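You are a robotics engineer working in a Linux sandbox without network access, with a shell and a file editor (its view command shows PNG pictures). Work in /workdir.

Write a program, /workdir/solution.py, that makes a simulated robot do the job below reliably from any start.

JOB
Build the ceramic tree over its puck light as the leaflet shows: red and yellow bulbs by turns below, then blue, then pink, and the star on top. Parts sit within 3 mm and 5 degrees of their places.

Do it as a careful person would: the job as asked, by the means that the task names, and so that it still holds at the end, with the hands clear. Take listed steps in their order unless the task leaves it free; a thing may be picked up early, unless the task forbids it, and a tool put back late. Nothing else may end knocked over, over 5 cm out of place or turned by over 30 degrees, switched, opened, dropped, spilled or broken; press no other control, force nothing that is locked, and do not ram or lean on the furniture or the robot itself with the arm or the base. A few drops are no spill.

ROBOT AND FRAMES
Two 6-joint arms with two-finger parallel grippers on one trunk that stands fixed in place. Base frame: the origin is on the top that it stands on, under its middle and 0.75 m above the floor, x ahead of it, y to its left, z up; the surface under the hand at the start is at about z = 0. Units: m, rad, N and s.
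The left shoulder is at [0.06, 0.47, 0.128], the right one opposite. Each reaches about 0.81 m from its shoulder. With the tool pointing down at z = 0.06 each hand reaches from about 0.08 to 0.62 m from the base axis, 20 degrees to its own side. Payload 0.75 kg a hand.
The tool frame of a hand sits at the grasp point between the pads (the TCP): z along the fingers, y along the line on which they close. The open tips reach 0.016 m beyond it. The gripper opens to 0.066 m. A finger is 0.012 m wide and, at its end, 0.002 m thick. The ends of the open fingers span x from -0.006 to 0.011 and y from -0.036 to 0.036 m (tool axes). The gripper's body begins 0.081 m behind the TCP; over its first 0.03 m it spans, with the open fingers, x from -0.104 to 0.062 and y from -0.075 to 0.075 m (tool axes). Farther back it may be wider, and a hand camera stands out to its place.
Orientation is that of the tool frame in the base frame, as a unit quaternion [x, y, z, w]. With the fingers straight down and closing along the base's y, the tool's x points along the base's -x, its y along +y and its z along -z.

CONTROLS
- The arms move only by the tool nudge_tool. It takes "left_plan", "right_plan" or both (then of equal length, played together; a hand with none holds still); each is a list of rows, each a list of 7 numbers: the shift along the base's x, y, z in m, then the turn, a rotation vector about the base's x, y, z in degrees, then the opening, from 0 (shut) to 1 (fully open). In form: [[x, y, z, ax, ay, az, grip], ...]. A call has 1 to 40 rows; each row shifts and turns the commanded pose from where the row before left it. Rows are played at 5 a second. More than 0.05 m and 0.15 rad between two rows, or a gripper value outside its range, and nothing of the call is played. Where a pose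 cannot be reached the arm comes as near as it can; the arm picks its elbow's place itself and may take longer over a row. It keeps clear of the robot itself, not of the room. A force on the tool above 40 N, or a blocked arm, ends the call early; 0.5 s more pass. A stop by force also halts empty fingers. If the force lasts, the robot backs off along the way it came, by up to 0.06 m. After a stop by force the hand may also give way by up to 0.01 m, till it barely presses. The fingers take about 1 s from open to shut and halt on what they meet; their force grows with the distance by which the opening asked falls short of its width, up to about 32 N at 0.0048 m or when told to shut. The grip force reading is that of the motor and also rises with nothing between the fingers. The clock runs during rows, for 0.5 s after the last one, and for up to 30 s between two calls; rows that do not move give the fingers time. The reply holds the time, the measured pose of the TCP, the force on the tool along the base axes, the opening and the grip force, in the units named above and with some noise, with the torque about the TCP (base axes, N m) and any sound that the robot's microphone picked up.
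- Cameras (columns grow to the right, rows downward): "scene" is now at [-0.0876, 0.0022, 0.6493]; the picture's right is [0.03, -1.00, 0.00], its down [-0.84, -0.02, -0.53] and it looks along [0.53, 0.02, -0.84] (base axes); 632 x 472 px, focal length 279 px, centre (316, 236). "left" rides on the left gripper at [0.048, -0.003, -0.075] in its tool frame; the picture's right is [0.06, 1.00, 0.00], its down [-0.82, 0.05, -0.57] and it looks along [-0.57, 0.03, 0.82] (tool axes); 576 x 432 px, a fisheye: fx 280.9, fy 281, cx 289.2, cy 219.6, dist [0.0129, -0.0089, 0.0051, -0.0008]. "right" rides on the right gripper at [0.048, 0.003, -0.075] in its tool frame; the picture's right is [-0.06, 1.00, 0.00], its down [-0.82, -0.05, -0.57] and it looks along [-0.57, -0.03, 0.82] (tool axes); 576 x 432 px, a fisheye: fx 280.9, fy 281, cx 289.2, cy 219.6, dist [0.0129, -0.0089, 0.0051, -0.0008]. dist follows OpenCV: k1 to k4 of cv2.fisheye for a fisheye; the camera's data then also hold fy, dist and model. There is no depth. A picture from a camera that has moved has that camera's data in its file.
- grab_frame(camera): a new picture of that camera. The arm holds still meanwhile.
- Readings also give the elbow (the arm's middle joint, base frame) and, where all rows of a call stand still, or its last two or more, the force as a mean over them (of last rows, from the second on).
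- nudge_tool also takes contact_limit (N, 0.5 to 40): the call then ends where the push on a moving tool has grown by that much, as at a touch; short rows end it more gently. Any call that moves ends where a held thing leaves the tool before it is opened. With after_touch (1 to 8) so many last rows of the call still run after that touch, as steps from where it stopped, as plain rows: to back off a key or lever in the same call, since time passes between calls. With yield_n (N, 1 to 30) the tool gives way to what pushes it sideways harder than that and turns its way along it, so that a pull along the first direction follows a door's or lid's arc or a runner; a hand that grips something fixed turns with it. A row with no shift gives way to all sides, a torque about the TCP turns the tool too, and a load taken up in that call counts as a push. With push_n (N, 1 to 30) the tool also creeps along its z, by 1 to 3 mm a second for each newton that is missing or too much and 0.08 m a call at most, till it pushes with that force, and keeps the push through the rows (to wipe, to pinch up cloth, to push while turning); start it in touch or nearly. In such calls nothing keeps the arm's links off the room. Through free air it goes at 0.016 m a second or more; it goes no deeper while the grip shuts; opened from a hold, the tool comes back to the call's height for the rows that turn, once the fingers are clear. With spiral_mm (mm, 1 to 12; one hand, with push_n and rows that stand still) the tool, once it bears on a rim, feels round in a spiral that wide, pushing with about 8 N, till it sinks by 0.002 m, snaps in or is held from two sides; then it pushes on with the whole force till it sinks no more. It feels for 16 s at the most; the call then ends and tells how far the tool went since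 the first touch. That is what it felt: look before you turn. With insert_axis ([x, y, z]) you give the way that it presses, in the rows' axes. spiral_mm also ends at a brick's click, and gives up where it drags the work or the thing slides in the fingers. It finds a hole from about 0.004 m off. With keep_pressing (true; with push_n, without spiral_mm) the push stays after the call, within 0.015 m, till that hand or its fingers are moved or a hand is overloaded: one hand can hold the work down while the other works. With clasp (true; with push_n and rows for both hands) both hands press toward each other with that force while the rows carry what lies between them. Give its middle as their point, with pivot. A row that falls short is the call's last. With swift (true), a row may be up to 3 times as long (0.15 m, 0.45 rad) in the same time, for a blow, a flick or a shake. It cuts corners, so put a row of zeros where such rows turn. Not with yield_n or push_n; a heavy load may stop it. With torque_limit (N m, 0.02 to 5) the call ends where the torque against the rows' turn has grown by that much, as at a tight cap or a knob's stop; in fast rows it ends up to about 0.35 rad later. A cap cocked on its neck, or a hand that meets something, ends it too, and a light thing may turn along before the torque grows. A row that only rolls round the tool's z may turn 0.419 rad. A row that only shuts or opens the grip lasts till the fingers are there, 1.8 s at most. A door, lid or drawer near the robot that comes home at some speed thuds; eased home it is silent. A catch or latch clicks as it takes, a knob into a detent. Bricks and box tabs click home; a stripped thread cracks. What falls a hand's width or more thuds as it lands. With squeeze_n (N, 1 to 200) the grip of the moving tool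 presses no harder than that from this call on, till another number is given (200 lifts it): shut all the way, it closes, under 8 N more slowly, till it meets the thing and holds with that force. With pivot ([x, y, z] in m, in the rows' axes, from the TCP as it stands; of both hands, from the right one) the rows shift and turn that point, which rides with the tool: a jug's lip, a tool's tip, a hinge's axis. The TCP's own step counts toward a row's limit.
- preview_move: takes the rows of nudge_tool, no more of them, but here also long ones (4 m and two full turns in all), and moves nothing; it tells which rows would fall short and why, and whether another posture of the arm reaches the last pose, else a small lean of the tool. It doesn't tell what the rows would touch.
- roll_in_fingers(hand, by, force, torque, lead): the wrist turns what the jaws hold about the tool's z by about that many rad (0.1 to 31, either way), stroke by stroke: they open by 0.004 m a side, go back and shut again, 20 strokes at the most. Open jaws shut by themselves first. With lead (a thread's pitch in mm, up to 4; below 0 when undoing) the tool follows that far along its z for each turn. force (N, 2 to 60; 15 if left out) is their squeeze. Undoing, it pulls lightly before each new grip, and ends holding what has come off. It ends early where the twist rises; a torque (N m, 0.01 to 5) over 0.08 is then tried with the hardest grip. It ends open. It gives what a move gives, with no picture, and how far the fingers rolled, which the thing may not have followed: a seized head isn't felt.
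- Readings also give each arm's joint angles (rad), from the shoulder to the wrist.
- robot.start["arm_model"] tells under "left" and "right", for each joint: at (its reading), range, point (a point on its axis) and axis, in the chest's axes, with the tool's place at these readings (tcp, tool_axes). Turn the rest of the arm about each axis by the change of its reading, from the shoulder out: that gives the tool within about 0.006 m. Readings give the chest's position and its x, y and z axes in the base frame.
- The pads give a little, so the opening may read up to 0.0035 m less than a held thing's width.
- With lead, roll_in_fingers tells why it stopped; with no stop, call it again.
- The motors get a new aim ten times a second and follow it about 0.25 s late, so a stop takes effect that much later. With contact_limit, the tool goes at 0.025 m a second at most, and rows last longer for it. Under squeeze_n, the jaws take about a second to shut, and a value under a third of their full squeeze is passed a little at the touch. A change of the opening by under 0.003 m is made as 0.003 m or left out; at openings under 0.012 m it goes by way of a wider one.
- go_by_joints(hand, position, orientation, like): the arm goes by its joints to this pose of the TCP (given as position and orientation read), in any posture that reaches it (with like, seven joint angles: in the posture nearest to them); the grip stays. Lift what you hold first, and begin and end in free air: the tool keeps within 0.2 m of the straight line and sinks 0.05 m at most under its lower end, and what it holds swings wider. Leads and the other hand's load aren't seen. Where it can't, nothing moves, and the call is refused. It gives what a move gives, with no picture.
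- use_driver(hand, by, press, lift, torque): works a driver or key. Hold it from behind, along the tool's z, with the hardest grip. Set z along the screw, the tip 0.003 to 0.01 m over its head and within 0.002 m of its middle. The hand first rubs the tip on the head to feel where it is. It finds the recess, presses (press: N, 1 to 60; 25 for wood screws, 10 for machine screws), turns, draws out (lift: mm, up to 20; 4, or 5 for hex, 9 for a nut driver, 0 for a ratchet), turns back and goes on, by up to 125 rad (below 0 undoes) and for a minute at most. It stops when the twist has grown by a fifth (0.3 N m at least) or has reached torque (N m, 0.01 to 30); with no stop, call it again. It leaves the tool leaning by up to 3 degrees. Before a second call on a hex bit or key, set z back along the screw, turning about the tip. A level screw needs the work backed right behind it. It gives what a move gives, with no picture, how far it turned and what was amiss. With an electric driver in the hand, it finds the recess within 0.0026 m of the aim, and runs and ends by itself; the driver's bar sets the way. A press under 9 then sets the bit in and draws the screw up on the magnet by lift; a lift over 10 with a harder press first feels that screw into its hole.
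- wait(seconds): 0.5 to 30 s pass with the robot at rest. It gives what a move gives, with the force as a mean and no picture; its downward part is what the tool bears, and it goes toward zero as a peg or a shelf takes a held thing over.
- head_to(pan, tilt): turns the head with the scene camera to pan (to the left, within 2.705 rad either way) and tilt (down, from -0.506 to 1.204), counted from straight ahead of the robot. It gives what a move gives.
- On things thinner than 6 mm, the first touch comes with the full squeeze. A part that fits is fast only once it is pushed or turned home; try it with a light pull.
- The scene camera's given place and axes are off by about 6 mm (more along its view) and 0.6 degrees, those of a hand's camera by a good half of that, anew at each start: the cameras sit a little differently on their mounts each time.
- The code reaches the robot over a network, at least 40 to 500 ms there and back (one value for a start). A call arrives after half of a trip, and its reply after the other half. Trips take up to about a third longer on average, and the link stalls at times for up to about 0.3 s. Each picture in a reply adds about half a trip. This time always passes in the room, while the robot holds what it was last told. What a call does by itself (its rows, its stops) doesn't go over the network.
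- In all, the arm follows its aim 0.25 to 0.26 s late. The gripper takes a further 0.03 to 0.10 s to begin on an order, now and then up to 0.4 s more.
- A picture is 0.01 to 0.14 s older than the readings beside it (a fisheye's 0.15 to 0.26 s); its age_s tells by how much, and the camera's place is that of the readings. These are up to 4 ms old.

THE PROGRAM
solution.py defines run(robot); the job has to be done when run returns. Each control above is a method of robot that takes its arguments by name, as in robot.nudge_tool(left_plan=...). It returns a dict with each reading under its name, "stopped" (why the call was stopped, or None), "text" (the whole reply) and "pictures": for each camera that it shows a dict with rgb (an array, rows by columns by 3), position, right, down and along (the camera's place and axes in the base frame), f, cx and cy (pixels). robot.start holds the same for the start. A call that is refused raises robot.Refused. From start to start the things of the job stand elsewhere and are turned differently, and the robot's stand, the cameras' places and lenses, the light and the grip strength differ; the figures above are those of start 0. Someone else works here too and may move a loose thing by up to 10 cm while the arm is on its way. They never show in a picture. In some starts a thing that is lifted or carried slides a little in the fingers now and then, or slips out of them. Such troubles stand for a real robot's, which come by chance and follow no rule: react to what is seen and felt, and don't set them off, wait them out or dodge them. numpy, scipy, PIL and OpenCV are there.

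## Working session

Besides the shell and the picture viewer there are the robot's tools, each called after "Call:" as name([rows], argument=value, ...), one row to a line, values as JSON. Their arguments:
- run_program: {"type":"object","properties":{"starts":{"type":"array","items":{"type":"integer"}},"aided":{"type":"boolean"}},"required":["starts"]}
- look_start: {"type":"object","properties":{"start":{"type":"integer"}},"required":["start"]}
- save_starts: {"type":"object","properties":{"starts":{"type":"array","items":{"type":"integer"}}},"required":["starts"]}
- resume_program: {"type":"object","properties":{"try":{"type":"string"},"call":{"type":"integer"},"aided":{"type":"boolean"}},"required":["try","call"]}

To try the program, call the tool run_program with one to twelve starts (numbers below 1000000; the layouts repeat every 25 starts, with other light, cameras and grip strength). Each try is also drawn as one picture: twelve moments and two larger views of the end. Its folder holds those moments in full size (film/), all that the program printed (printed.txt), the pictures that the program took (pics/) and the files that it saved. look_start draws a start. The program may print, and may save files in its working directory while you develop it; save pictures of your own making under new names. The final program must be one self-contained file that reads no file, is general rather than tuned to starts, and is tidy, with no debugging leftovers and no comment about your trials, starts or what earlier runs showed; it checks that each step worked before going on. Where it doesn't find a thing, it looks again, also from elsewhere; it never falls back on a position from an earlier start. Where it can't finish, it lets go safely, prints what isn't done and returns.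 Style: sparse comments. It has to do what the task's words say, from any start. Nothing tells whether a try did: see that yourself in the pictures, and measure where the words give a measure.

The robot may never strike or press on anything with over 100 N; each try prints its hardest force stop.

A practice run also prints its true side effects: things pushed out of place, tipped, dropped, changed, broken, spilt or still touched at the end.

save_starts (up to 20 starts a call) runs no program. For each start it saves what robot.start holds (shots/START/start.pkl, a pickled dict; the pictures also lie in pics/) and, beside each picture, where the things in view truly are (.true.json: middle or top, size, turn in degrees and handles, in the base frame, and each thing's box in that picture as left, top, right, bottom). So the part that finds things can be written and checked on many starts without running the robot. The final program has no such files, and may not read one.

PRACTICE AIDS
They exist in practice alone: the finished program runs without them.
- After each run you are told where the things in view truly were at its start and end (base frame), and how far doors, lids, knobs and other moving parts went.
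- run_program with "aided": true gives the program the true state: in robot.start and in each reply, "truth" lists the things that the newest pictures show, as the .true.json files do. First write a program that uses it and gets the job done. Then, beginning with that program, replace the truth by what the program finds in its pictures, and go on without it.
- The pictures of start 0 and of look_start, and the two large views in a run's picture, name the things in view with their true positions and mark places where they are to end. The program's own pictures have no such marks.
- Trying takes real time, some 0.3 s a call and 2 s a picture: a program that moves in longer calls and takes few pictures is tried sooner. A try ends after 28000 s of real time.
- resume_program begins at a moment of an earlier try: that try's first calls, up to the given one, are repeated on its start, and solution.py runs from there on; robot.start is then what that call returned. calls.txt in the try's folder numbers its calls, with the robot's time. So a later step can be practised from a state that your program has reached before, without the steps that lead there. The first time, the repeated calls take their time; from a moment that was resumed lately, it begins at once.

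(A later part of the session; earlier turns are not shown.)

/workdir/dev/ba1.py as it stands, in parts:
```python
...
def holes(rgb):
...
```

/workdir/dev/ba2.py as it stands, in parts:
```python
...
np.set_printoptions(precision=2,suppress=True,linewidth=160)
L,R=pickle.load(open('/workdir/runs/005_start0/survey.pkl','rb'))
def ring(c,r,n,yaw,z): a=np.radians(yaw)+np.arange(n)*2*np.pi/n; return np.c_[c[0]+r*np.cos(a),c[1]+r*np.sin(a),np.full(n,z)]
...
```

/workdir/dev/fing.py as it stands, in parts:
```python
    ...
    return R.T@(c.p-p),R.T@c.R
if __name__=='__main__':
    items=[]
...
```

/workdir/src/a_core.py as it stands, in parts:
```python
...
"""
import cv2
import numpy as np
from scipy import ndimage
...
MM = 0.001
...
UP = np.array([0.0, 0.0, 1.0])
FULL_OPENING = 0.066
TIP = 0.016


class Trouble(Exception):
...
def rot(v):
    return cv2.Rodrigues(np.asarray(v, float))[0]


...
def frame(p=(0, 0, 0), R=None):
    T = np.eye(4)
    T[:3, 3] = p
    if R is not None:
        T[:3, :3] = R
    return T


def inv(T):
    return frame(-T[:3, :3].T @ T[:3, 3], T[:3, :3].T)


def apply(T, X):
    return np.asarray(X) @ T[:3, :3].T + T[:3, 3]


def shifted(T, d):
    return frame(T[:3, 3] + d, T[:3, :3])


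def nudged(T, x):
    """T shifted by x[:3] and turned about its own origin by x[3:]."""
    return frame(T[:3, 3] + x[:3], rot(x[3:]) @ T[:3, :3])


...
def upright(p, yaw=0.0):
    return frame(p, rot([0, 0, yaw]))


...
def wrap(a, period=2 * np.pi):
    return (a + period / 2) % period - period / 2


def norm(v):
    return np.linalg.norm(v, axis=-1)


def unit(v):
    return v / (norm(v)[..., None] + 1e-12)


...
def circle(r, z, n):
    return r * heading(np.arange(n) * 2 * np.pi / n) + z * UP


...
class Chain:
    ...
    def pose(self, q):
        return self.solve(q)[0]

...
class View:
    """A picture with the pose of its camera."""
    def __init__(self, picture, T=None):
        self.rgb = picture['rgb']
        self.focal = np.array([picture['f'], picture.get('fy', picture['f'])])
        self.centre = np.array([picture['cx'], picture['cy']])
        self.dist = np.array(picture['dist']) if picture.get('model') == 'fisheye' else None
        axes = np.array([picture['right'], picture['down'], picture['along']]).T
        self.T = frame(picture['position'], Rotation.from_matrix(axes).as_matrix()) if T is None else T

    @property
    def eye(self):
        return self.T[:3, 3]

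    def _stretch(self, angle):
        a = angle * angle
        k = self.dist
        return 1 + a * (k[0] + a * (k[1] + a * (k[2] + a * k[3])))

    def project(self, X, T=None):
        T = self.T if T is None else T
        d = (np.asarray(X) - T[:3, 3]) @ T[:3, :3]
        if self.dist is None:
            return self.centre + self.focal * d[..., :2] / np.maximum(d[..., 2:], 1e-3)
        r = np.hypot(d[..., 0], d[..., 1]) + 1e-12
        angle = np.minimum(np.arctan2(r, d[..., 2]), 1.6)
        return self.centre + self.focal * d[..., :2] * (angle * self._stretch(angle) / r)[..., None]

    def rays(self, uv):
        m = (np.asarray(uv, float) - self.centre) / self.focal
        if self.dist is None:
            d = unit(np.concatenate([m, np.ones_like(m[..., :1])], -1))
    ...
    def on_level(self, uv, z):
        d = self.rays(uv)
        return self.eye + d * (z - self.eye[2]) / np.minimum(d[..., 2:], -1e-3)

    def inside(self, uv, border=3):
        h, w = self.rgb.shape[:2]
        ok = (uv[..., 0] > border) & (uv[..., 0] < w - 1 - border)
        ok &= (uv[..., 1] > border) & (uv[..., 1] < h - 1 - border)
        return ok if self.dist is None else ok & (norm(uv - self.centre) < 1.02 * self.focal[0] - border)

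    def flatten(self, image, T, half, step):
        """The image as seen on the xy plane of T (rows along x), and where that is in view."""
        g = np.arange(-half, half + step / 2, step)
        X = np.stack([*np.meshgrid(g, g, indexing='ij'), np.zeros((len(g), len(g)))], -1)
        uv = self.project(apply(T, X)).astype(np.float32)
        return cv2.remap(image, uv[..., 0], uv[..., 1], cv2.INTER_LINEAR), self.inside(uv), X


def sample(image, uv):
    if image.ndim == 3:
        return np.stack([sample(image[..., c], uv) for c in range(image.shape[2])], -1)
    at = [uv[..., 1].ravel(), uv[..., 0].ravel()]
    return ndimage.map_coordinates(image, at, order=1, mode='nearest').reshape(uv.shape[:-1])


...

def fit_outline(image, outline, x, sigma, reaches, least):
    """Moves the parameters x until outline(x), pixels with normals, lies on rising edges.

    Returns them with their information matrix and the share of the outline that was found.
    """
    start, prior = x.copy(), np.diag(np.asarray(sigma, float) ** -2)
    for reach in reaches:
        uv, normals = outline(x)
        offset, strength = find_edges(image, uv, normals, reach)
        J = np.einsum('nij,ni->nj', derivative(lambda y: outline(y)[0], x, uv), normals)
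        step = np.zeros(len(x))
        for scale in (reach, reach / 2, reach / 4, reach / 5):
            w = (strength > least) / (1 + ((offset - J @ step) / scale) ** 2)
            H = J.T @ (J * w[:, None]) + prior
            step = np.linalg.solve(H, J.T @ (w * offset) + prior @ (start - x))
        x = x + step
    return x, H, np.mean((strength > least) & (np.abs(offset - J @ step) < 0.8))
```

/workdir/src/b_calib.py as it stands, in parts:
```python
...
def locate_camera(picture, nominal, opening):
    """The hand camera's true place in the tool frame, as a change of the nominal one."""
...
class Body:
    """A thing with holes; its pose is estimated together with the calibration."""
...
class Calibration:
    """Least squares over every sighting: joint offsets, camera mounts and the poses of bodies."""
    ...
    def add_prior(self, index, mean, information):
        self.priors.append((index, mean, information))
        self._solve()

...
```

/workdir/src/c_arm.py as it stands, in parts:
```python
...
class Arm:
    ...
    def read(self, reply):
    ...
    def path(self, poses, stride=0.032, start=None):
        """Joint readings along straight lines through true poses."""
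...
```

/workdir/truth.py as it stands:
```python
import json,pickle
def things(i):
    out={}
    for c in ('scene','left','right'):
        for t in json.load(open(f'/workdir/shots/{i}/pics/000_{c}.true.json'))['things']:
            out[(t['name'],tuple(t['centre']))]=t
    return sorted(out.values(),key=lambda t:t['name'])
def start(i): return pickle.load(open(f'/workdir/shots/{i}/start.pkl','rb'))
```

View /workdir/v/a.png

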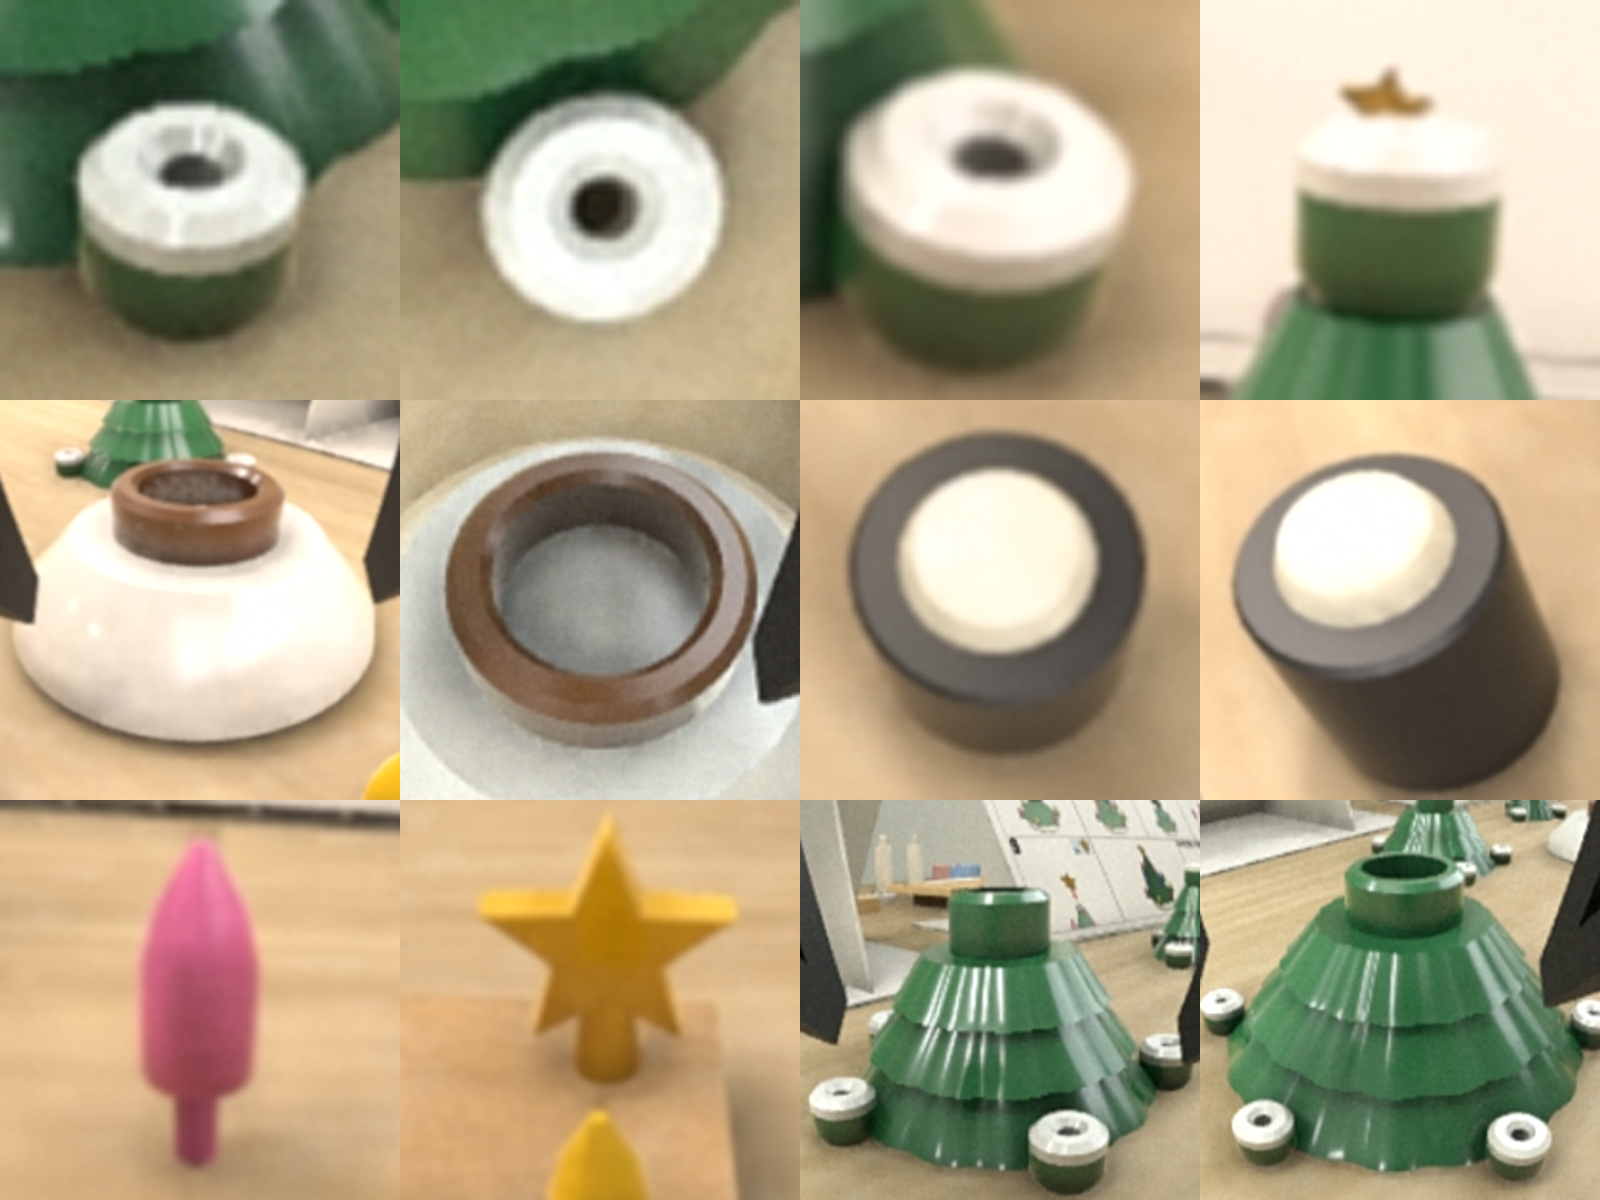

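```bash
cd /workdir && cat > build.sh <<'E'
#!/bin/sh
cd /workdir && cat src/*.py > dev/sol.py && python3 -c "import ast;ast.parse(open('/workdir/dev/sol.py').read())"
E
chmod +x build.sh && ./build.sh && cat > dev/t1.py <<'E'
import sys; sys.path[:0]=['/workdir','/workdir/dev']
from sol import *
from truth import *
np.set_printoptions(precision=3,suppress=True,linewidth=160)
s=start(0); m=s['arm_model']['right']; print(np.array(m['range']),np.array(m['point']),m['tcp'])
cols={}
for i in range(30):
    s=start(i); v=View(s['pictures']['scene']); rgb=v.rgb.astype('f4')
    g=np.stack(np.meshgrid(np.linspace(0.1,0.45,30),np.linspace(-0.4,0.35,50),[0]),-1).reshape(-1,3)
    uv=v.project(g); c=sample(rgb,uv[v.inside(uv)]); c=c[c.mean(1)>80]; wood=np.median(c,0)
    n=rgb/wood*[200,172,130]
    flat,ok,X=v.flatten(n,frame([0.3,-0.05,0.025]),0.16,0.002)
    white=((flat[...,2]>0.88*flat[...,0])&(flat.min(2)>110)).astype('f4')
    k=cv2.getStructuringElement(cv2.MORPH_ELLIPSE,(57,57)).astype('f4'); sc=cv2.filter2D(white,-1,k/k.sum(),borderType=0)
    a=np.unravel_index(sc.argmax(),sc.shape); p=X[a][:2]+[0.3,-0.05]
    print(i,wood,p,round(float(sc.max()),2),'dR %.3f dL %.3f'%(norm(p-[0.06,-0.47]),norm(p-[0.06,0.47])))
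    for t in things(i):
        if 'bulb' in t['name']:
            uv=v.project(np.array(t['centre'])); x,y=np.round(uv).astype(int); w=n[y-6:y+7,x-6:x+7].reshape(-1,3)
            l=np.log(w+8); ch=np.c_[l[:,0]-l[:,1],l[:,2]-l[:,1]]-[0.145,-0.266]; o=np.argsort(-norm(ch))[:6]
            cols.setdefault(t['name'],[]).append(np.r_[ch[o].mean(0),w[o].mean(0)])
for k,c in cols.items(): print(k,np.percentile(c,[5,25,50,75,95],axis=0).T)
E
python3 dev/t1.py
```

```text
[[-3.054  3.054]
 [-1.815  1.222]
 [ 0.     0.   ]
 [ 0.035  3.107]
 [-3.054  3.054]
 [-1.833  2.199]
 [-3.054  3.054]] [[ 0.06  -0.47  -0.048]
 [ 0.06  -0.47   0.   ]
 [ 0.06  -0.47   0.   ]
 [ 0.092 -0.458  0.304]
 [ 0.275 -0.392  0.351]
 [ 0.366 -0.358  0.375]
 [ 0.365 -0.359  0.27 ]] [0.3641, -0.359, 0.1753]
0 [167.317 150.576 117.602] [ 0.282 -0.046] 0.43 dR 0.479 dL 0.562
1 [184.378 162.415 125.987] [ 0.302 -0.07 ] 0.33 dR 0.468 dL 0.592
2 [179.182 166.951 137.703] [ 0.284 -0.084] 0.27 dR 0.446 dL 0.598
3 [184.7   164.203 124.61 ] [ 0.296 -0.046] 0.28 dR 0.485 dL 0.567
4 [189.112 164.018 126.548] [ 0.292 -0.064] 0.42 dR 0.468 dL 0.582
5 [179.141 161.498 122.505] [ 0.342 -0.054] 0.36 dR 0.503 dL 0.595
6 [206.436 187.026 145.762] [ 0.304 -0.052] 0.23 dR 0.484 dL 0.576
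7 [174.981 157.361 122.949] [ 0.284 -0.078] 0.35 dR 0.451 dL 0.592
8 [178.163 161.802 127.26 ] [ 0.298 -0.046] 0.29 dR 0.486 dL 0.568
9 [189.67  164.447 125.068] [ 0.304 -0.066] 0.38 dR 0.472 dL 0.589
10 [194.767 174.866 135.085] [ 0.286 -0.074] 0.36 dR 0.456 dL 0.589
11 [188.98  174.856 137.031] [ 0.254 -0.05 ] 0.43 dR 0.463 dL 0.555
12 [187.176 166.666 128.52 ] [ 0.292 -0.06 ] 0.41 dR 0.471 dL 0.579
13 [182.075 165.587 130.089] [ 0.352 -0.052] 0.28 dR 0.510 dL 0.598
14 [202.045 181.737 139.181] [ 0.302 -0.054] 0.12 dR 0.481 dL 0.577
15 [134.085 122.015  94.938] [ 0.304 -0.062] 0.43 dR 0.475 dL 0.585
16 [183.082 171.19  131.436] [ 0.3   -0.054] 0.17 dR 0.480 dL 0.576
17 [192.886 171.099 131.09 ] [ 0.356 -0.048] 0.2 dR 0.515 dL 0.597
18 [199.429 174.13  135.738] [ 0.364 -0.068] 0.28 dR 0.504 dL 0.618
19 [178.026 159.35  122.009] [ 0.3   -0.064] 0.4 dR 0.472 dL 0.585
20 [197.288 176.495 138.402] [ 0.302 -0.066] 0.19 dR 0.471 dL 0.588
21 [191.056 171.128 132.118] [ 0.304 -0.034] 0.2 dR 0.500 dL 0.560
22 [143.955 129.751 101.137] [ 0.292 -0.05 ] 0.25 dR 0.480 dL 0.569
23 [177.77  159.973 123.216] [ 0.29  -0.076] 0.33 dR 0.456 dL 0.592
24 [178.343 174.207 142.845] [ 0.294 -0.058] 0.25 dR 0.474 dL 0.578
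25 [185.991 165.65  131.839] [ 0.298 -0.06 ] 0.26 dR 0.474 dL 0.581
26 [182.229 160.447 119.73 ] [ 0.29  -0.054] 0.17 dR 0.475 dL 0.572
27 [183.782 156.182 115.796] [ 0.286 -0.064] 0.43 dR 0.465 dL 0.580
28 [190.438 172.068 137.372] [ 0.282 -0.086] 0.36 dR 0.444 dL 0.599
29 [183.615 158.9   123.086] [ 0.31  -0.064] 0.42 dR 0.477 dL 0.590
blue peg bulb [[ -0.497  -0.437  -0.381  -0.322  -0.195]
 [  0.715   0.795   0.824   0.851   0.892]
 [ 49.47   54.656  58.733  62.357  70.397]
 [ 63.086  71.216  76.025  80.468  89.773]
 [110.206 126.708 138.035 148.142 164.151]]
pink peg bulb [[  0.458   0.523   0.564   0.588   0.629]
 [  0.401   0.423   0.462   0.507   0.551]
 [147.989 165.069 178.835 190.083 199.899]
 [ 68.984  75.723  86.115  91.131 103.081]
 [ 85.918  94.879 105.911 116.359 126.364]]
red peg bulb [[  0.842   0.993   1.047   1.095   1.154]
 [ -0.542  -0.233  -0.14   -0.085  -0.022]
 [115.648 145.808 163.115 177.17  189.329]
 [ 29.69   39.856  44.072  48.176  54.326]
 [ 11.639  21.917  27.422  31.332  36.122]]
yellow peg bulb [[  0.091   0.11    0.121   0.145   0.199]
 [ -1.47   -1.227  -1.093  -0.954  -0.703]
 [121.849 159.437 180.025 193.34  207.784]
 [ 84.918 119.23  134.995 148.385 159.1  ]
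 [  8.607  21.928  30.609  36.687  47.597]]
```

```bash
cd /workdir
python3 - <<'E'
import re
p='/workdir/src/a_core.py'
s=open(p).read()
s=s.replace('''TIP = 0.016
''','''TIP = 0.016
WOOD = np.array([200, 172, 130], np.float32)
''')
s=s.replace('''    @property
    def eye(self):
        return self.T[:3, 3]
''','''    @property
    def eye(self):
        return self.T[:3, 3]

    @cached_property
    def colours(self):
        """The picture, balanced so that the table top has the colour WOOD."""
        h, w = self.rgb.shape[:2]
        uv = np.mgrid[4:w:8, 4:h:8].reshape(2, -1).T
        X, c = self.on_level(uv, 0.0), self.rgb[uv[:, 1], uv[:, 0]].astype(np.float32)
        a, b = chroma(c)
        wood = (np.abs(X[:, 0] - 0.25) < 0.3) & (np.abs(X[:, 1]) < 0.55) & (np.hypot(a, b) < 0.17) & (c[:, 1] > 60)
        return self.rgb * (WOOD / np.median(c[wood], axis=0) if wood.sum() > 40 else np.float32(1))
''')
s=s.replace('''import cv2
import numpy''','''from functools import cached_property

import cv2
import numpy''')
s=s.replace('''def sample(image, uv):''','''def chroma(colours):
    """How much redder and how much bluer than wood."""
    c = np.log(colours + 8) - np.log(WOOD + 8)
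    return c[..., 0] - c[..., 1], c[..., 2] - c[..., 1]


def sample(image, uv):''')
open(p,'w').write(s)
E
cat > src/d_holes.py <<'E'


# ---------------------------------------------------------------- holes

def ring_samples(image, radius, n=12):
    pad = int(radius) + 1
    padded, (h, w) = np.pad(image, pad, mode='edge'), image.shape
    steps = np.round(circle(radius, 0, n)[:, :2]).astype(int) + pad
    return np.stack([padded[i:i + h, j:j + w] for i, j in steps])


def peaks(score, least, size):
    found = np.argwhere((score == ndimage.maximum_filter(score, size)) & (score > least))
    return found[np.argsort(-score[tuple(found.T)])]


def find_holes(view, plane, half, white=True):
    """Pixels of the peg holes in a plane: those of white sockets, or those of the rack."""
    dark = view.colours.max(2)
    bright = view.colours.min(2) if white else view.colours[..., 0]
    flat, seen, X = view.flatten(np.dstack([dark, bright]), plane, half, MM)
    flat = cv2.GaussianBlur(flat, (0, 0), 0.8)
    rim = ring_samples(flat[..., 1] * seen, 5.6).min(0)
    found = []
    for i, j in peaks((rim - 1.3 * flat[..., 0]) * (rim > 120), 12, 9)[:20]:
        T = shifted(plane, plane[:3, :3] @ X[i, j])
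        for _ in range(3):
            patch, _, Y = view.flatten(dark, T, 5 * MM, 0.25 * MM)
            r = norm(Y)
            low, high = patch[r < 2 * MM].min(), np.median(patch[r > 4.5 * MM])
            weight = np.clip((0.62 * high + 0.38 * low - patch) / (0.35 * max(high - low, 1)), 0, 1) * (r < 4.3 * MM)
            if weight.sum() < 20:
                break
            T = shifted(T, plane[:3, :3] @ np.average(Y, (0, 1), weight[..., None] + 0 * Y))
        else:
            uv = view.project(T[:3, 3])
            if all(norm(uv - other) > 3 for other in found):
                found.append(uv)
    return np.array(found).reshape(-1, 2)


def on_plane(view, uv, plane):
    """Where pixels lie in the xy plane of a frame, in that frame."""
    eye, d = apply(inv(plane), view.eye), view.rays(uv) @ plane[:3, :3]
    return eye + d * eye[2] / np.maximum(-d[..., 2:], 1e-3)


def pair_up(model, seen, tolerance):
    """Indices of the model points that have a seen point near them, and of those."""
    if not len(seen):
        return np.zeros(0, int), np.zeros(0, int)
    distance = norm(model[:, None, :2] - seen[None, :, :2])
    near = np.flatnonzero(distance.min(1) < tolerance)
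    return near, distance.argmin(1)[near]


def match_ring(model, seen, reach, tolerance):
    """The shift and turn that put most of a ring of holes on seen points."""
    best, period = (0, np.eye(4)), 2 * np.pi / len(model)
    for a in seen:
        for b in seen:
            for k in range(1, min(len(model), 4)):
                chord, d = model[k] - model[0], b - a
                if abs(norm(d) - norm(chord)) > tolerance:
                    continue
                turn = np.arctan2(d[1], d[0]) - np.arctan2(chord[1], chord[0])
                centre = (a + b) / 2 - rot([0, 0, turn]) @ (model[0] + model[k]) / 2
                T = upright(centre * [1, 1, 0], wrap(turn, period))
                near, which = pair_up(apply(T, model), seen, tolerance)
                misfit = norm((apply(T, model)[near] - seen[which])[:, :2]).sum() / tolerance
                score = len(near) - 0.3 * misfit - 0.5 * norm(T[:3, 3]) / reach
                if norm(T[:3, 3]) < reach and score > best[0]:
                    best = score, T
    return best[1]
E
./build.sh; cat > dev/h.py <<'E'
import sys,pickle,time; sys.path[:0]=['/workdir','/workdir/dev']
from sol import *
import sol
from truth import *
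np.set_printoptions(precision=3,suppress=True,linewidth=170)
class Fake:
    def __init__(s,start): s.start=start
def mkview(arm,e):
    arm.read(e['r']); v=View(e['pic'],arm.T@arm.mount); v.q,v.arm,v.tool,v.width=arm.q,arm,arm.T,arm.width; return v
def repose(v):
    a=v.arm; v.tool=a.chain.pose(v.q+a.offsets); v.T=v.tool@a.mount; return v
def bgr(v): return np.ascontiguousarray(np.clip(v.colours,0,255).astype('u1')[...,::-1])
def grid(ims,cols,out='/workdir/v/a.png'):
    ims=list(ims)
    while len(ims)%cols: ims.append(ims[0]*0)
    cv2.imwrite(out,np.vstack([np.hstack(ims[i:i+cols]) for i in range(0,len(ims),cols)]))
def crop(v,c,h,size,*sets):
    s=size/(2*h); M=np.array([[s,0,-(c[0]-h)*s],[0,s,-(c[1]-h)*s]]); im=cv2.warpAffine(bgr(v),M,(size,size),flags=cv2.INTER_CUBIC)
    for uv,col in zip(sets,[(0,255,0),(255,255,0),(0,0,255)]):
        for p in np.reshape(uv,(-1,2)): cv2.circle(im,tuple(np.round((M@[p[0],p[1],1])*16).astype(int).tolist()),16,col,-1,cv2.LINE_AA,4)
    return im
E
cat > dev/t2.py <<'E'
from h import *
TI={'large':(0.0796,6,0.0132),'medium':(0.0567,5,0.0133),'small':(0.0368,3,0.0117)}
for st in (1,6,11,15,22,24):
    start_,L,R,_=pickle.load(open(f'/workdir/runs/007_start{st}/cal.pkl','rb'))
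    cal=Calibration(); tr={t['name'].split()[0]:t for t in things(st) if 'tier' in t['name']}; bodies={}
    t0=time.time()
    for side,log in (('left',L),('right',R)):
        arm=Arm(Fake(start_),side,cal); got=locate_camera(start_['pictures'][side],arm.nominal_mount,arm.width); cal.add_prior(arm.index[6:],*got)
        out=[]
        for e in log:
            if 'tag' not in e: continue
            for name,(r,n,z) in TI.items():
                v=mkview(arm,e); model=circle(r,z,n)
                G=bodies[name].T if name in bodies else upright([*tr[name]['centre'][:2],0])
                if not v.inside(v.project(G[:3,3])) or norm(G[:3,3]-v.eye)>0.36 or unit(v.eye-G[:3,3])[2]<0.7: continue
                plane=G@frame(z*UP); uv=find_holes(v,plane,r+0.06); seen=on_plane(v,uv,plane)
                M=match_ring(model,seen,0.06,0.006); near,which=pair_up(apply(M,model),seen,0.006)
                if len(near)<3: out.append('%s:-%d'%(name[0],len(uv))); continue
                if name not in bodies: bodies[name]=Body(cal,G@M,[0.05,0.05,0.0003,0.002,0.002,0.3])
                ok=cal.add(arm,v,[(bodies[name],model[near])],uv[which])
                out.append('%s:%d/%d %.0f%s'%(name[0],len(near),len(uv),cal.misfit,'' if ok else '!'))
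        print(st,side,np.degrees(arm.offsets),out)
    for k,b in bodies.items(): print('   ',k,(b.T[:3,3]-[*tr[k]['centre'][:2],0])*1000)
    print('   time',time.time()-t0)
E
cd dev && python3 t2.py
```

```text
1 left [-0.021 -0.382  0.374  1.59  -0.32   0.773] ['l:6/6 2', 'l:6/6 4', 'l:6/6 4', 'l:4/4 2', 'l:6/6 8', 'l:4/4 4', 'l:5/5 4', 'l:5/5 3', 'm:5/5 4', 's:-3', 'm:4/4 2', 's:-3', 'm:5/5 1', 'm:3/3 1', 'm:5/5 2', 'm:5/5 2', 'm:5/5 4', 's:-3']
1 right [-1.843 -0.27   0.019  2.48   3.796  1.322] ['m:-2', 's:3/4 3', 's:-3', 's:-3', 's:3/4 4', 'm:4/4 4', 's:3/4 4', 's:3/4 6']
    large [-1.848 -2.235 -0.152]
    medium [-9.586 -5.012 -0.075]
    small [-2.821  1.582  0.112]
   time 1.0807373523712158
6 left [-0.07  -0.187  0.043  2.97  -2.078 -0.29 ] ['l:6/6 6', 'm:-3', 'l:5/7 3', 'l:6/7 4', 'm:-4', 'l:5/6 3', 'l:6/8 2', 'm:4/6 0', 'l:3/4 1', 'l:6/6 3', 'm:-3', 'l:5/6 4', 'm:5/6 7', 'm:4/6 1', 'l:3/5 3', 'm:5/7 2', 'm:4/5 0', 'l:6/8 3', 'm:5/7 2', 'm:5/6 13', 'l:4/6 4', 'm:5/7 8']
6 right [-0.052 -0.006 -0.169  2.083 -2.051  0.932] ['s:3/4 1', 's:3/4 2', 's:3/4 2', 's:-3', 's:3/4 4', 's:-3']
    large [ 2.36  -4.773 -0.025]
    medium [-2.759 -9.195 -0.057]
    small [-0.261  0.53   0.024]
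   time 1.1664106845855713
11 left [ 0.019  0.183 -0.124 -1.979  1.519 -1.686] ['l:6/6 3', 'l:5/5 6', 'l:6/6 7', 'l:5/5 6', 'l:6/6 14', 'l:4/4 5', 'l:5/5 6', 'l:5/5 3', 'm:5/5 8', 'm:5/5 3', 'm:5/5 1', 'm:4/4 2', 'm:5/5 3', 'm:5/5 17', 'm:5/5 9']
11 right [ 0.03  -0.144  0.282 -1.316 -0.497  0.845] ['s:-3', 's:-1', 's:3/4 0', 's:-2', 's:-1', 's:-3', 's:3/4 4', 's:3/4 6', 's:-3', 's:3/4 1', 's:3/4 1', 's:3/4 1']
    large [-1.517  2.423 -0.026]
    medium [-4.875  4.065 -0.037]
    small [ 7.547  1.998 -0.038]
   time 1.045030117034912
15 left [ 0.07  -0.035  0.369 -3.873 -1.032 -0.926] ['l:6/7 5', 'l:5/6 4', 'l:6/6 8', 'l:5/5 3', 'l:6/7 9', 'l:5/6 5', 'l:6/6 1', 'm:-0', 'l:4/5 3', 'm:5/5 3', 'm:4/4 2', 'm:5/5 4', 'm:4/4 2', 'l:3/4 1', 'm:5/5 4', 'm:5/5 5', 'm:5/5 5']
15 right [ 0.096  0.071  0.236 -3.389 -0.424  1.234] ['s:-1', 's:3/4 1', 's:3/4 17', 's:3/4 5', 's:-1', 's:-3', 's:-1']
    large [ 7.489  7.242 -0.23 ]
    medium [4.866 8.016 0.016]
    small [-0.437 -3.407  0.009]
   time 0.968515157699585
22 left [-0.012 -0.131  0.137  1.243  2.908 -0.156] ['l:6/6 4', 'l:6/6 5', 'l:5/5 5', 'l:5/5 3', 'l:6/6 8', 'l:6/6 3', 'l:6/6 4', 'l:4/4 5', 'm:5/5 1', 'm:5/6 2', 's:-2', 'm:4/5 1', 'm:4/4 2', 'm:5/6 4', 'm:4/4 2', 'm:5/6 3', 's:-3']
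22 right [ 1.914  0.052  0.195 -3.301 -0.946 -2.418] ['s:3/4 2', 's:-2', 's:-1', 's:-2', 'm:3/5 9', 's:-2', 's:-2']
    large [-7.853  1.002 -0.096]
    medium [-12.312   2.17   -0.019]
    small [-2.234  9.325  0.032]
   time 0.9962489604949951
24 left [ 0.061 -0.342  0.58  -2.797 -3.07   0.785] ['l:6/6 5', 'l:5/6 5', 'l:6/6 4', 'l:4/4 4', 'l:6/7 2', 'l:5/5 11', 'l:6/7 4', 'l:5/5 4', 'm:5/5 4', 'm:4/4 3', 'm:5/5 2', 'm:4/4 2', 'm:5/5 5', 'm:5/5 3', 'm:5/5 13']
24 right [ 1.627  0.366 -0.118 -3.738 -1.825 -0.937] ['s:3/4 1', 's:3/3 128!', 's:3/4 3', 's:-3', 'm:3/3 5', 's:3/4 1', 's:3/3 25']
    large [ 6.369  0.82  -0.19 ]
    medium [-0.043 -2.301  0.056]
    small [10.618  1.376 -0.028]
   time 0.93515944480896
```

```bash
cd /workdir && python3 - <<'E'
p='/workdir/src/d_holes.py'
s=open(p).read()
s=s[:s.index('def on_plane')]
s+='''def on_plane(view, uv, plane):
    """Where pixels lie in the xy plane of a frame, in that frame."""
    eye, d = apply(inv(plane), view.eye), view.rays(uv) @ plane[:3, :3]
    return eye + d * eye[2] / np.maximum(-d[..., 2:], 1e-3)


def match_holes(view, holes, guess, reach, turn, tolerance, white=True):
    """Finds a pattern of holes near a guessed pose: its pose, which holes are seen, and their pixels."""
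    plane = guess @ frame(holes[0, 2] * UP)
    uv = find_holes(view, plane, norm(holes[:, :2]).max() + reach + 0.012, white)
    if not len(uv):
        return guess, np.zeros(0, int), uv
    eye, flat = apply(inv(plane), view.eye), np.array([1, 1j, 0])
    seen, model = on_plane(view, uv, plane) @ flat, holes @ flat
    scale = eye[2] / (eye[2] - holes[:, 2] + holes[0, 2])
    level = model[holes[:, 2] == holes[0, 2]]
    a, b, m, n = np.meshgrid(seen, seen, level, level)
    alike = (np.abs(np.abs(b - a) - np.abs(n - m)) < tolerance) & (a != b) & (m != n)
    a, b, m, n = a[alike], b[alike], m[alike], n[alike]
    angle = np.r_[0, np.angle((b - a) / (n - m))]
    shift = np.r_[0, (a + b) / 2 - np.exp(1j * angle[1:]) * (m + n) / 2]
    near = (np.abs(angle) <= turn) & (np.abs(shift) < reach)
    angle, shift = angle[near], shift[near]
    expected = eye @ flat + (shift[:, None] + np.exp(1j * angle)[:, None] * model - eye @ flat) * scale
    distance = np.abs(expected[..., None] - seen) / tolerance
    score = np.where(distance.min(2) < 1, 1 - 0.4 * distance.min(2), 0).sum(1) - 0.5 * np.abs(shift) / reach
    k = score.argmax()
    which = np.flatnonzero(distance[k].min(1) < 1)
    return guess @ upright([shift[k].real, shift[k].imag, 0], angle[k]), which, uv[distance[k].argmin(1)[which]]


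# ---------------------------------------------------------------- outlines

def lathe(profile, n=24):
    """Points on a solid of revolution, from (radius, height) pairs in mm."""
    return np.vstack([circle(r * MM, z * MM, n) for r, z in profile])


def silhouette(view, T, parts, spacing=2.0):
    """Points of a solid's outline, in its own frame, and their normals in the picture. Each part is convex."""
    pixels = [view.project(apply(T, part)).astype(np.float32) for part in parts]
    hulls = [cv2.convexHull(uv, returnPoints=False).ravel() for uv in pixels]
    points, normals = [], []
    for k, (part, uv, hull) in enumerate(zip(parts, pixels, hulls)):
        loop = np.r_[hull, hull[0]]
        length = np.r_[0, np.cumsum(norm(np.diff(uv[loop], axis=0)))]
        t = np.linspace(0, length[-1], int(np.clip(length[-1] / spacing, 12, 90)), endpoint=False)
        X = np.stack([np.interp(t, length, part[loop, i]) for i in range(3)], 1)
        at = view.project(apply(T, X))
        along = unit(np.roll(at, -1, 0) - np.roll(at, 1, 0))
        free = np.ones(len(X), bool)
        for j in range(len(parts)):
            if j != k:
                free &= np.array([cv2.pointPolygonTest(pixels[j][hulls[j]], p, True) < -1.5 for p in at.tolist()])
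        points.append(X[free])
        normals.append(np.c_[along[free, 1], -along[free, 0]])
    return np.vstack(points), np.vstack(normals)


def fit_solid(view, image, parts, T, freedom, reaches, least):
    """Fits a solid's outline to edges that rise outward. Rows of freedom are its likely shifts and turns.

    Returns the pose and the share of the outline that was found.
    """
    x, start, share = np.zeros(len(freedom)), T, 0.0
    for reach in reaches:
        points, normals = silhouette(view, T, parts)
        seen = view.inside(view.project(apply(T, points)))
        if seen.mean() < 0.5:
            return T, 0.0
        points, normals = points[seen], normals[seen]

        def outline(y):
            return view.project(apply(nudged(start, y[:-1] @ freedom), points)) + y[-1] * normals, normals

        y, _, share = fit_outline(image, outline, np.r_[x, 0], np.r_[np.ones(len(x)), 0.3], [reach], least,
                                  np.zeros(len(x) + 1))
        x, T = y[:-1], nudged(start, y[:-1] @ freedom)
    return T, share
'''
open(p,'w').write(s)
p='/workdir/src/a_core.py'
s=open(p).read()
s=s.replace("def fit_outline(image, outline, x, sigma, reaches, least):","def fit_outline(image, outline, x, sigma, reaches, least, mean=None):")
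s=s.replace("start, prior = x.copy(), np.diag","start, prior = x.copy() if mean is None else mean, np.diag")
open(p,'w').write(s)
E
./build.sh; cat > dev/t3.py <<'E'
from h import *
from scipy.optimize import least_squares
HO={'large':circle(0.0796,0.0132,6),'medium':circle(0.0567,0.0133,5),'small':np.vstack([circle(0.0368,0.0117,3),[0,0,0.065]])}
def calibrated(st,start_,L,R,verbose=False):
    cal=Calibration(); tr={t['name'].split()[0]:t for t in things(st) if 'tier' in t['name']}; bodies={}; views={}
    for side,log in (('left',L),('right',R)):
        arm=Arm(Fake(start_),side,cal); got=locate_camera(start_['pictures'][side],arm.nominal_mount,arm.width); cal.add_prior(arm.index[6:],*got)
        out=[]; views[side]=[]
        for e in log:
            if 'tag' not in e: continue
            v=mkview(arm,e); views[side].append(v); v.e=e
            for name,model in HO.items():
                repose(v)
                G=bodies[name].T if name in bodies else upright([*tr[name]['centre'][:2],0])
                if not v.inside(v.project(G[:3,3])) or norm(G[:3,3]-v.eye)>0.36 or unit(v.eye-G[:3,3])[2]<0.65: continue
                T,which,uv=match_holes(v,model,G,0.06,np.pi/(3 if name=='small' else len(model)),0.006)
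                if len(which)<3: out.append('%s:-%d'%(name[0],len(uv))); continue
                if name not in bodies: bodies[name]=Body(cal,T,[0.05,0.05,0.0003,0.002,0.002,0.3])
                ok=cal.add(arm,v,[(bodies[name],model[which])],uv)
                out.append('%s:%d %.0f%s'%(name[0],len(which),cal.misfit,'' if ok else '!'))
        if verbose: print(st,side,np.degrees(arm.offsets),' '.join(out))
    if verbose:
        for k,b in bodies.items(): print('   ',k,(b.T[:3,3]-[*tr[k]['centre'][:2],0])*1000,end='')
        print()
    for vs in views.values():
        for v in vs: repose(v)
    return cal,bodies,views
if __name__=='__main__':
    L,R=pickle.load(open('/workdir/runs/005_start0/survey.pkl','rb')); calibrated(0,start(0),L,R,True)
    for st in (1,6,11,15,22,24):
        start_,L,R,_=pickle.load(open(f'/workdir/runs/007_start{st}/cal.pkl','rb')); calibrated(st,start_,L,R,True)
E
cd dev && python3 t3.py
```

```text
0 left [ 0.051  0.102 -0.078 -3.195  0.442 -1.053] l:6 4 l:6 5 l:5 2 l:4 2 l:5 5 m:5 4 m:5 3 m:4 5 s:3 1 m:-2
0 right [ 0.498  0.147  0.1   -1.881  1.628 -0.517] s:3 3 s:-0 s:-1 s:-1
    large [-2.768  0.662  0.125]    medium [-9.734 -1.948 -0.133]    small [-4.855 -9.929  0.041]
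1 left [-0.008 -0.328  0.343  1.57  -0.304  0.836] l:6 2 l:6 4 l:6 4 l:4 2 l:6 8 l:4 4 l:5 4 l:5 3 m:5 4 s:3 2 m:4 1 s:3 4 m:5 2 m:3 1 m:5 1 m:5 2 s:-0 m:5 4 s:3 5
1 right [-1.839 -0.025 -0.298  2.479  3.766  1.524] m:-2 s:4 7 s:3 3 s:3 2 s:4 14 m:4 3 s:4 9 s:4 5
    large [-1.224 -1.661 -0.215]    medium [-8.427 -3.847 -0.235]    small [-1.989  2.711  0.401]
6 left [-0.07  -0.187  0.043  2.97  -2.078 -0.29 ] l:6 6 m:-0 l:5 3 l:6 4 m:-2 l:5 3 l:6 2 m:4 0 l:3 1 l:6 3 m:-1 l:5 4 m:5 7 m:4 1 l:3 3 m:5 2 m:4 0 l:6 3 m:5 2 m:5 13 l:4 4 m:5 8
6 right [-0.063 -0.03  -0.028  2.399 -2.326  0.375] s:-0 s:-2 s:4 2 s:4 6 s:4 3 s:3 1 s:4 3 s:4 113!
    large [ 2.36  -4.773 -0.025]    medium [-2.759 -9.195 -0.057]    small [-0.544  2.502  0.04 ]
11 left [ 0.019  0.183 -0.124 -1.979  1.519 -1.686] l:6 3 l:5 6 l:6 7 l:5 6 l:6 14 l:4 5 l:5 6 l:5 3 m:5 8 m:5 3 m:5 1 m:4 2 m:5 3 m:5 17 m:5 9
11 right [ 0.023  0.101 -0.002 -1.268 -0.449  0.938] s:3 0 s:-1 s:3 3 s:-2 s:-1 s:3 1 s:4 5 s:4 2 s:3 3 s:4 5 s:4 2 s:4 2 s:3 7 s:3 5 s:3 3
    large [-1.517  2.423 -0.026]    medium [-4.875  4.065 -0.037]    small [8.492 2.666 0.033]
15 left [ 0.106 -0.017  0.345 -3.864 -1.074 -0.896] l:6 5 l:5 4 l:6 8 l:5 3 l:6 9 l:5 5 l:6 1 m:-0 l:4 3 m:5 3 m:4 2 l:3 4 m:5 3 m:4 4 l:3 1 m:5 4 m:5 5 m:5 5
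15 right [ 0.082  0.05   0.301 -3.546 -0.9    3.163] s:-0 s:3 3 s:3 4 s:4 9 s:4 19 s:4 2 s:-0 s:-0 s:-0
    large [ 7.387  6.788 -0.195]    medium [ 4.795  7.493 -0.031]    small [ 2.962 -3.627 -0.023]
22 left [-0.019 -0.092  0.096  1.235  2.878 -0.284] l:6 4 l:6 5 l:5 5 l:5 3 l:6 8 l:6 3 l:6 4 m:-0 l:4 5 m:5 1 m:5 2 s:-2 l:3 2 m:4 1 m:4 3 m:5 4 m:4 2 m:5 4 s:3 1
22 right [ 1.973 -0.034  0.396 -3.538 -1.27  -2.488] m:-2 s:4 12 s:-2 s:-0 s:-2 m:3 2 s:-2 s:-2
    large [-7.021  1.081 -0.072]    medium [-11.2     2.837  -0.207]    small [-1.037  9.212  0.18 ]
24 left [ 0.062 -0.341  0.577 -2.795 -3.066  0.809] l:6 5 l:5 5 l:6 4 l:4 4 l:6 2 l:5 11 l:6 4 m:4 2 l:5 4 m:5 5 s:-0 m:4 3 s:-0 m:5 2 m:4 2 m:5 5 m:5 2 m:5 13 s:-2
24 right [ 1.594  0.394 -0.097 -3.789 -2.114 -1.363] m:-2 s:4 3 s:4 245! s:4 7 s:3 8 m:3 11 s:4 2 s:4 26
    large [ 6.607  1.135 -0.207]    medium [ 0.461 -1.905  0.011]    small [11.993  1.979  0.021]
```

```bash
cd /workdir && cat > dev/t4.py <<'E'
from h import *
ims=[]
for i in (0,9,15,24):
    s=start(i); v=View(s['pictures']['scene'])
    flat,ok,X=v.flatten(v.colours,frame([0.2,-0.05,0.017]),0.5,0.003)
    flat=flat[::-1,::-1][30:260]
    a,b=chroma(flat)
    g=lambda x:cv2.cvtColor(np.clip(x,0,255).astype('u1'),cv2.COLOR_GRAY2BGR)
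    ims+=[np.clip(flat,0,255).astype('u1')[...,::-1],g(100+a*800),g(100+b*400),g(flat[...,2])]
grid([cv2.resize(i,None,fx=1.2,fy=1.2) for i in ims],4)
E
cd dev && python3 t4.py
```

```text
(no output)
```

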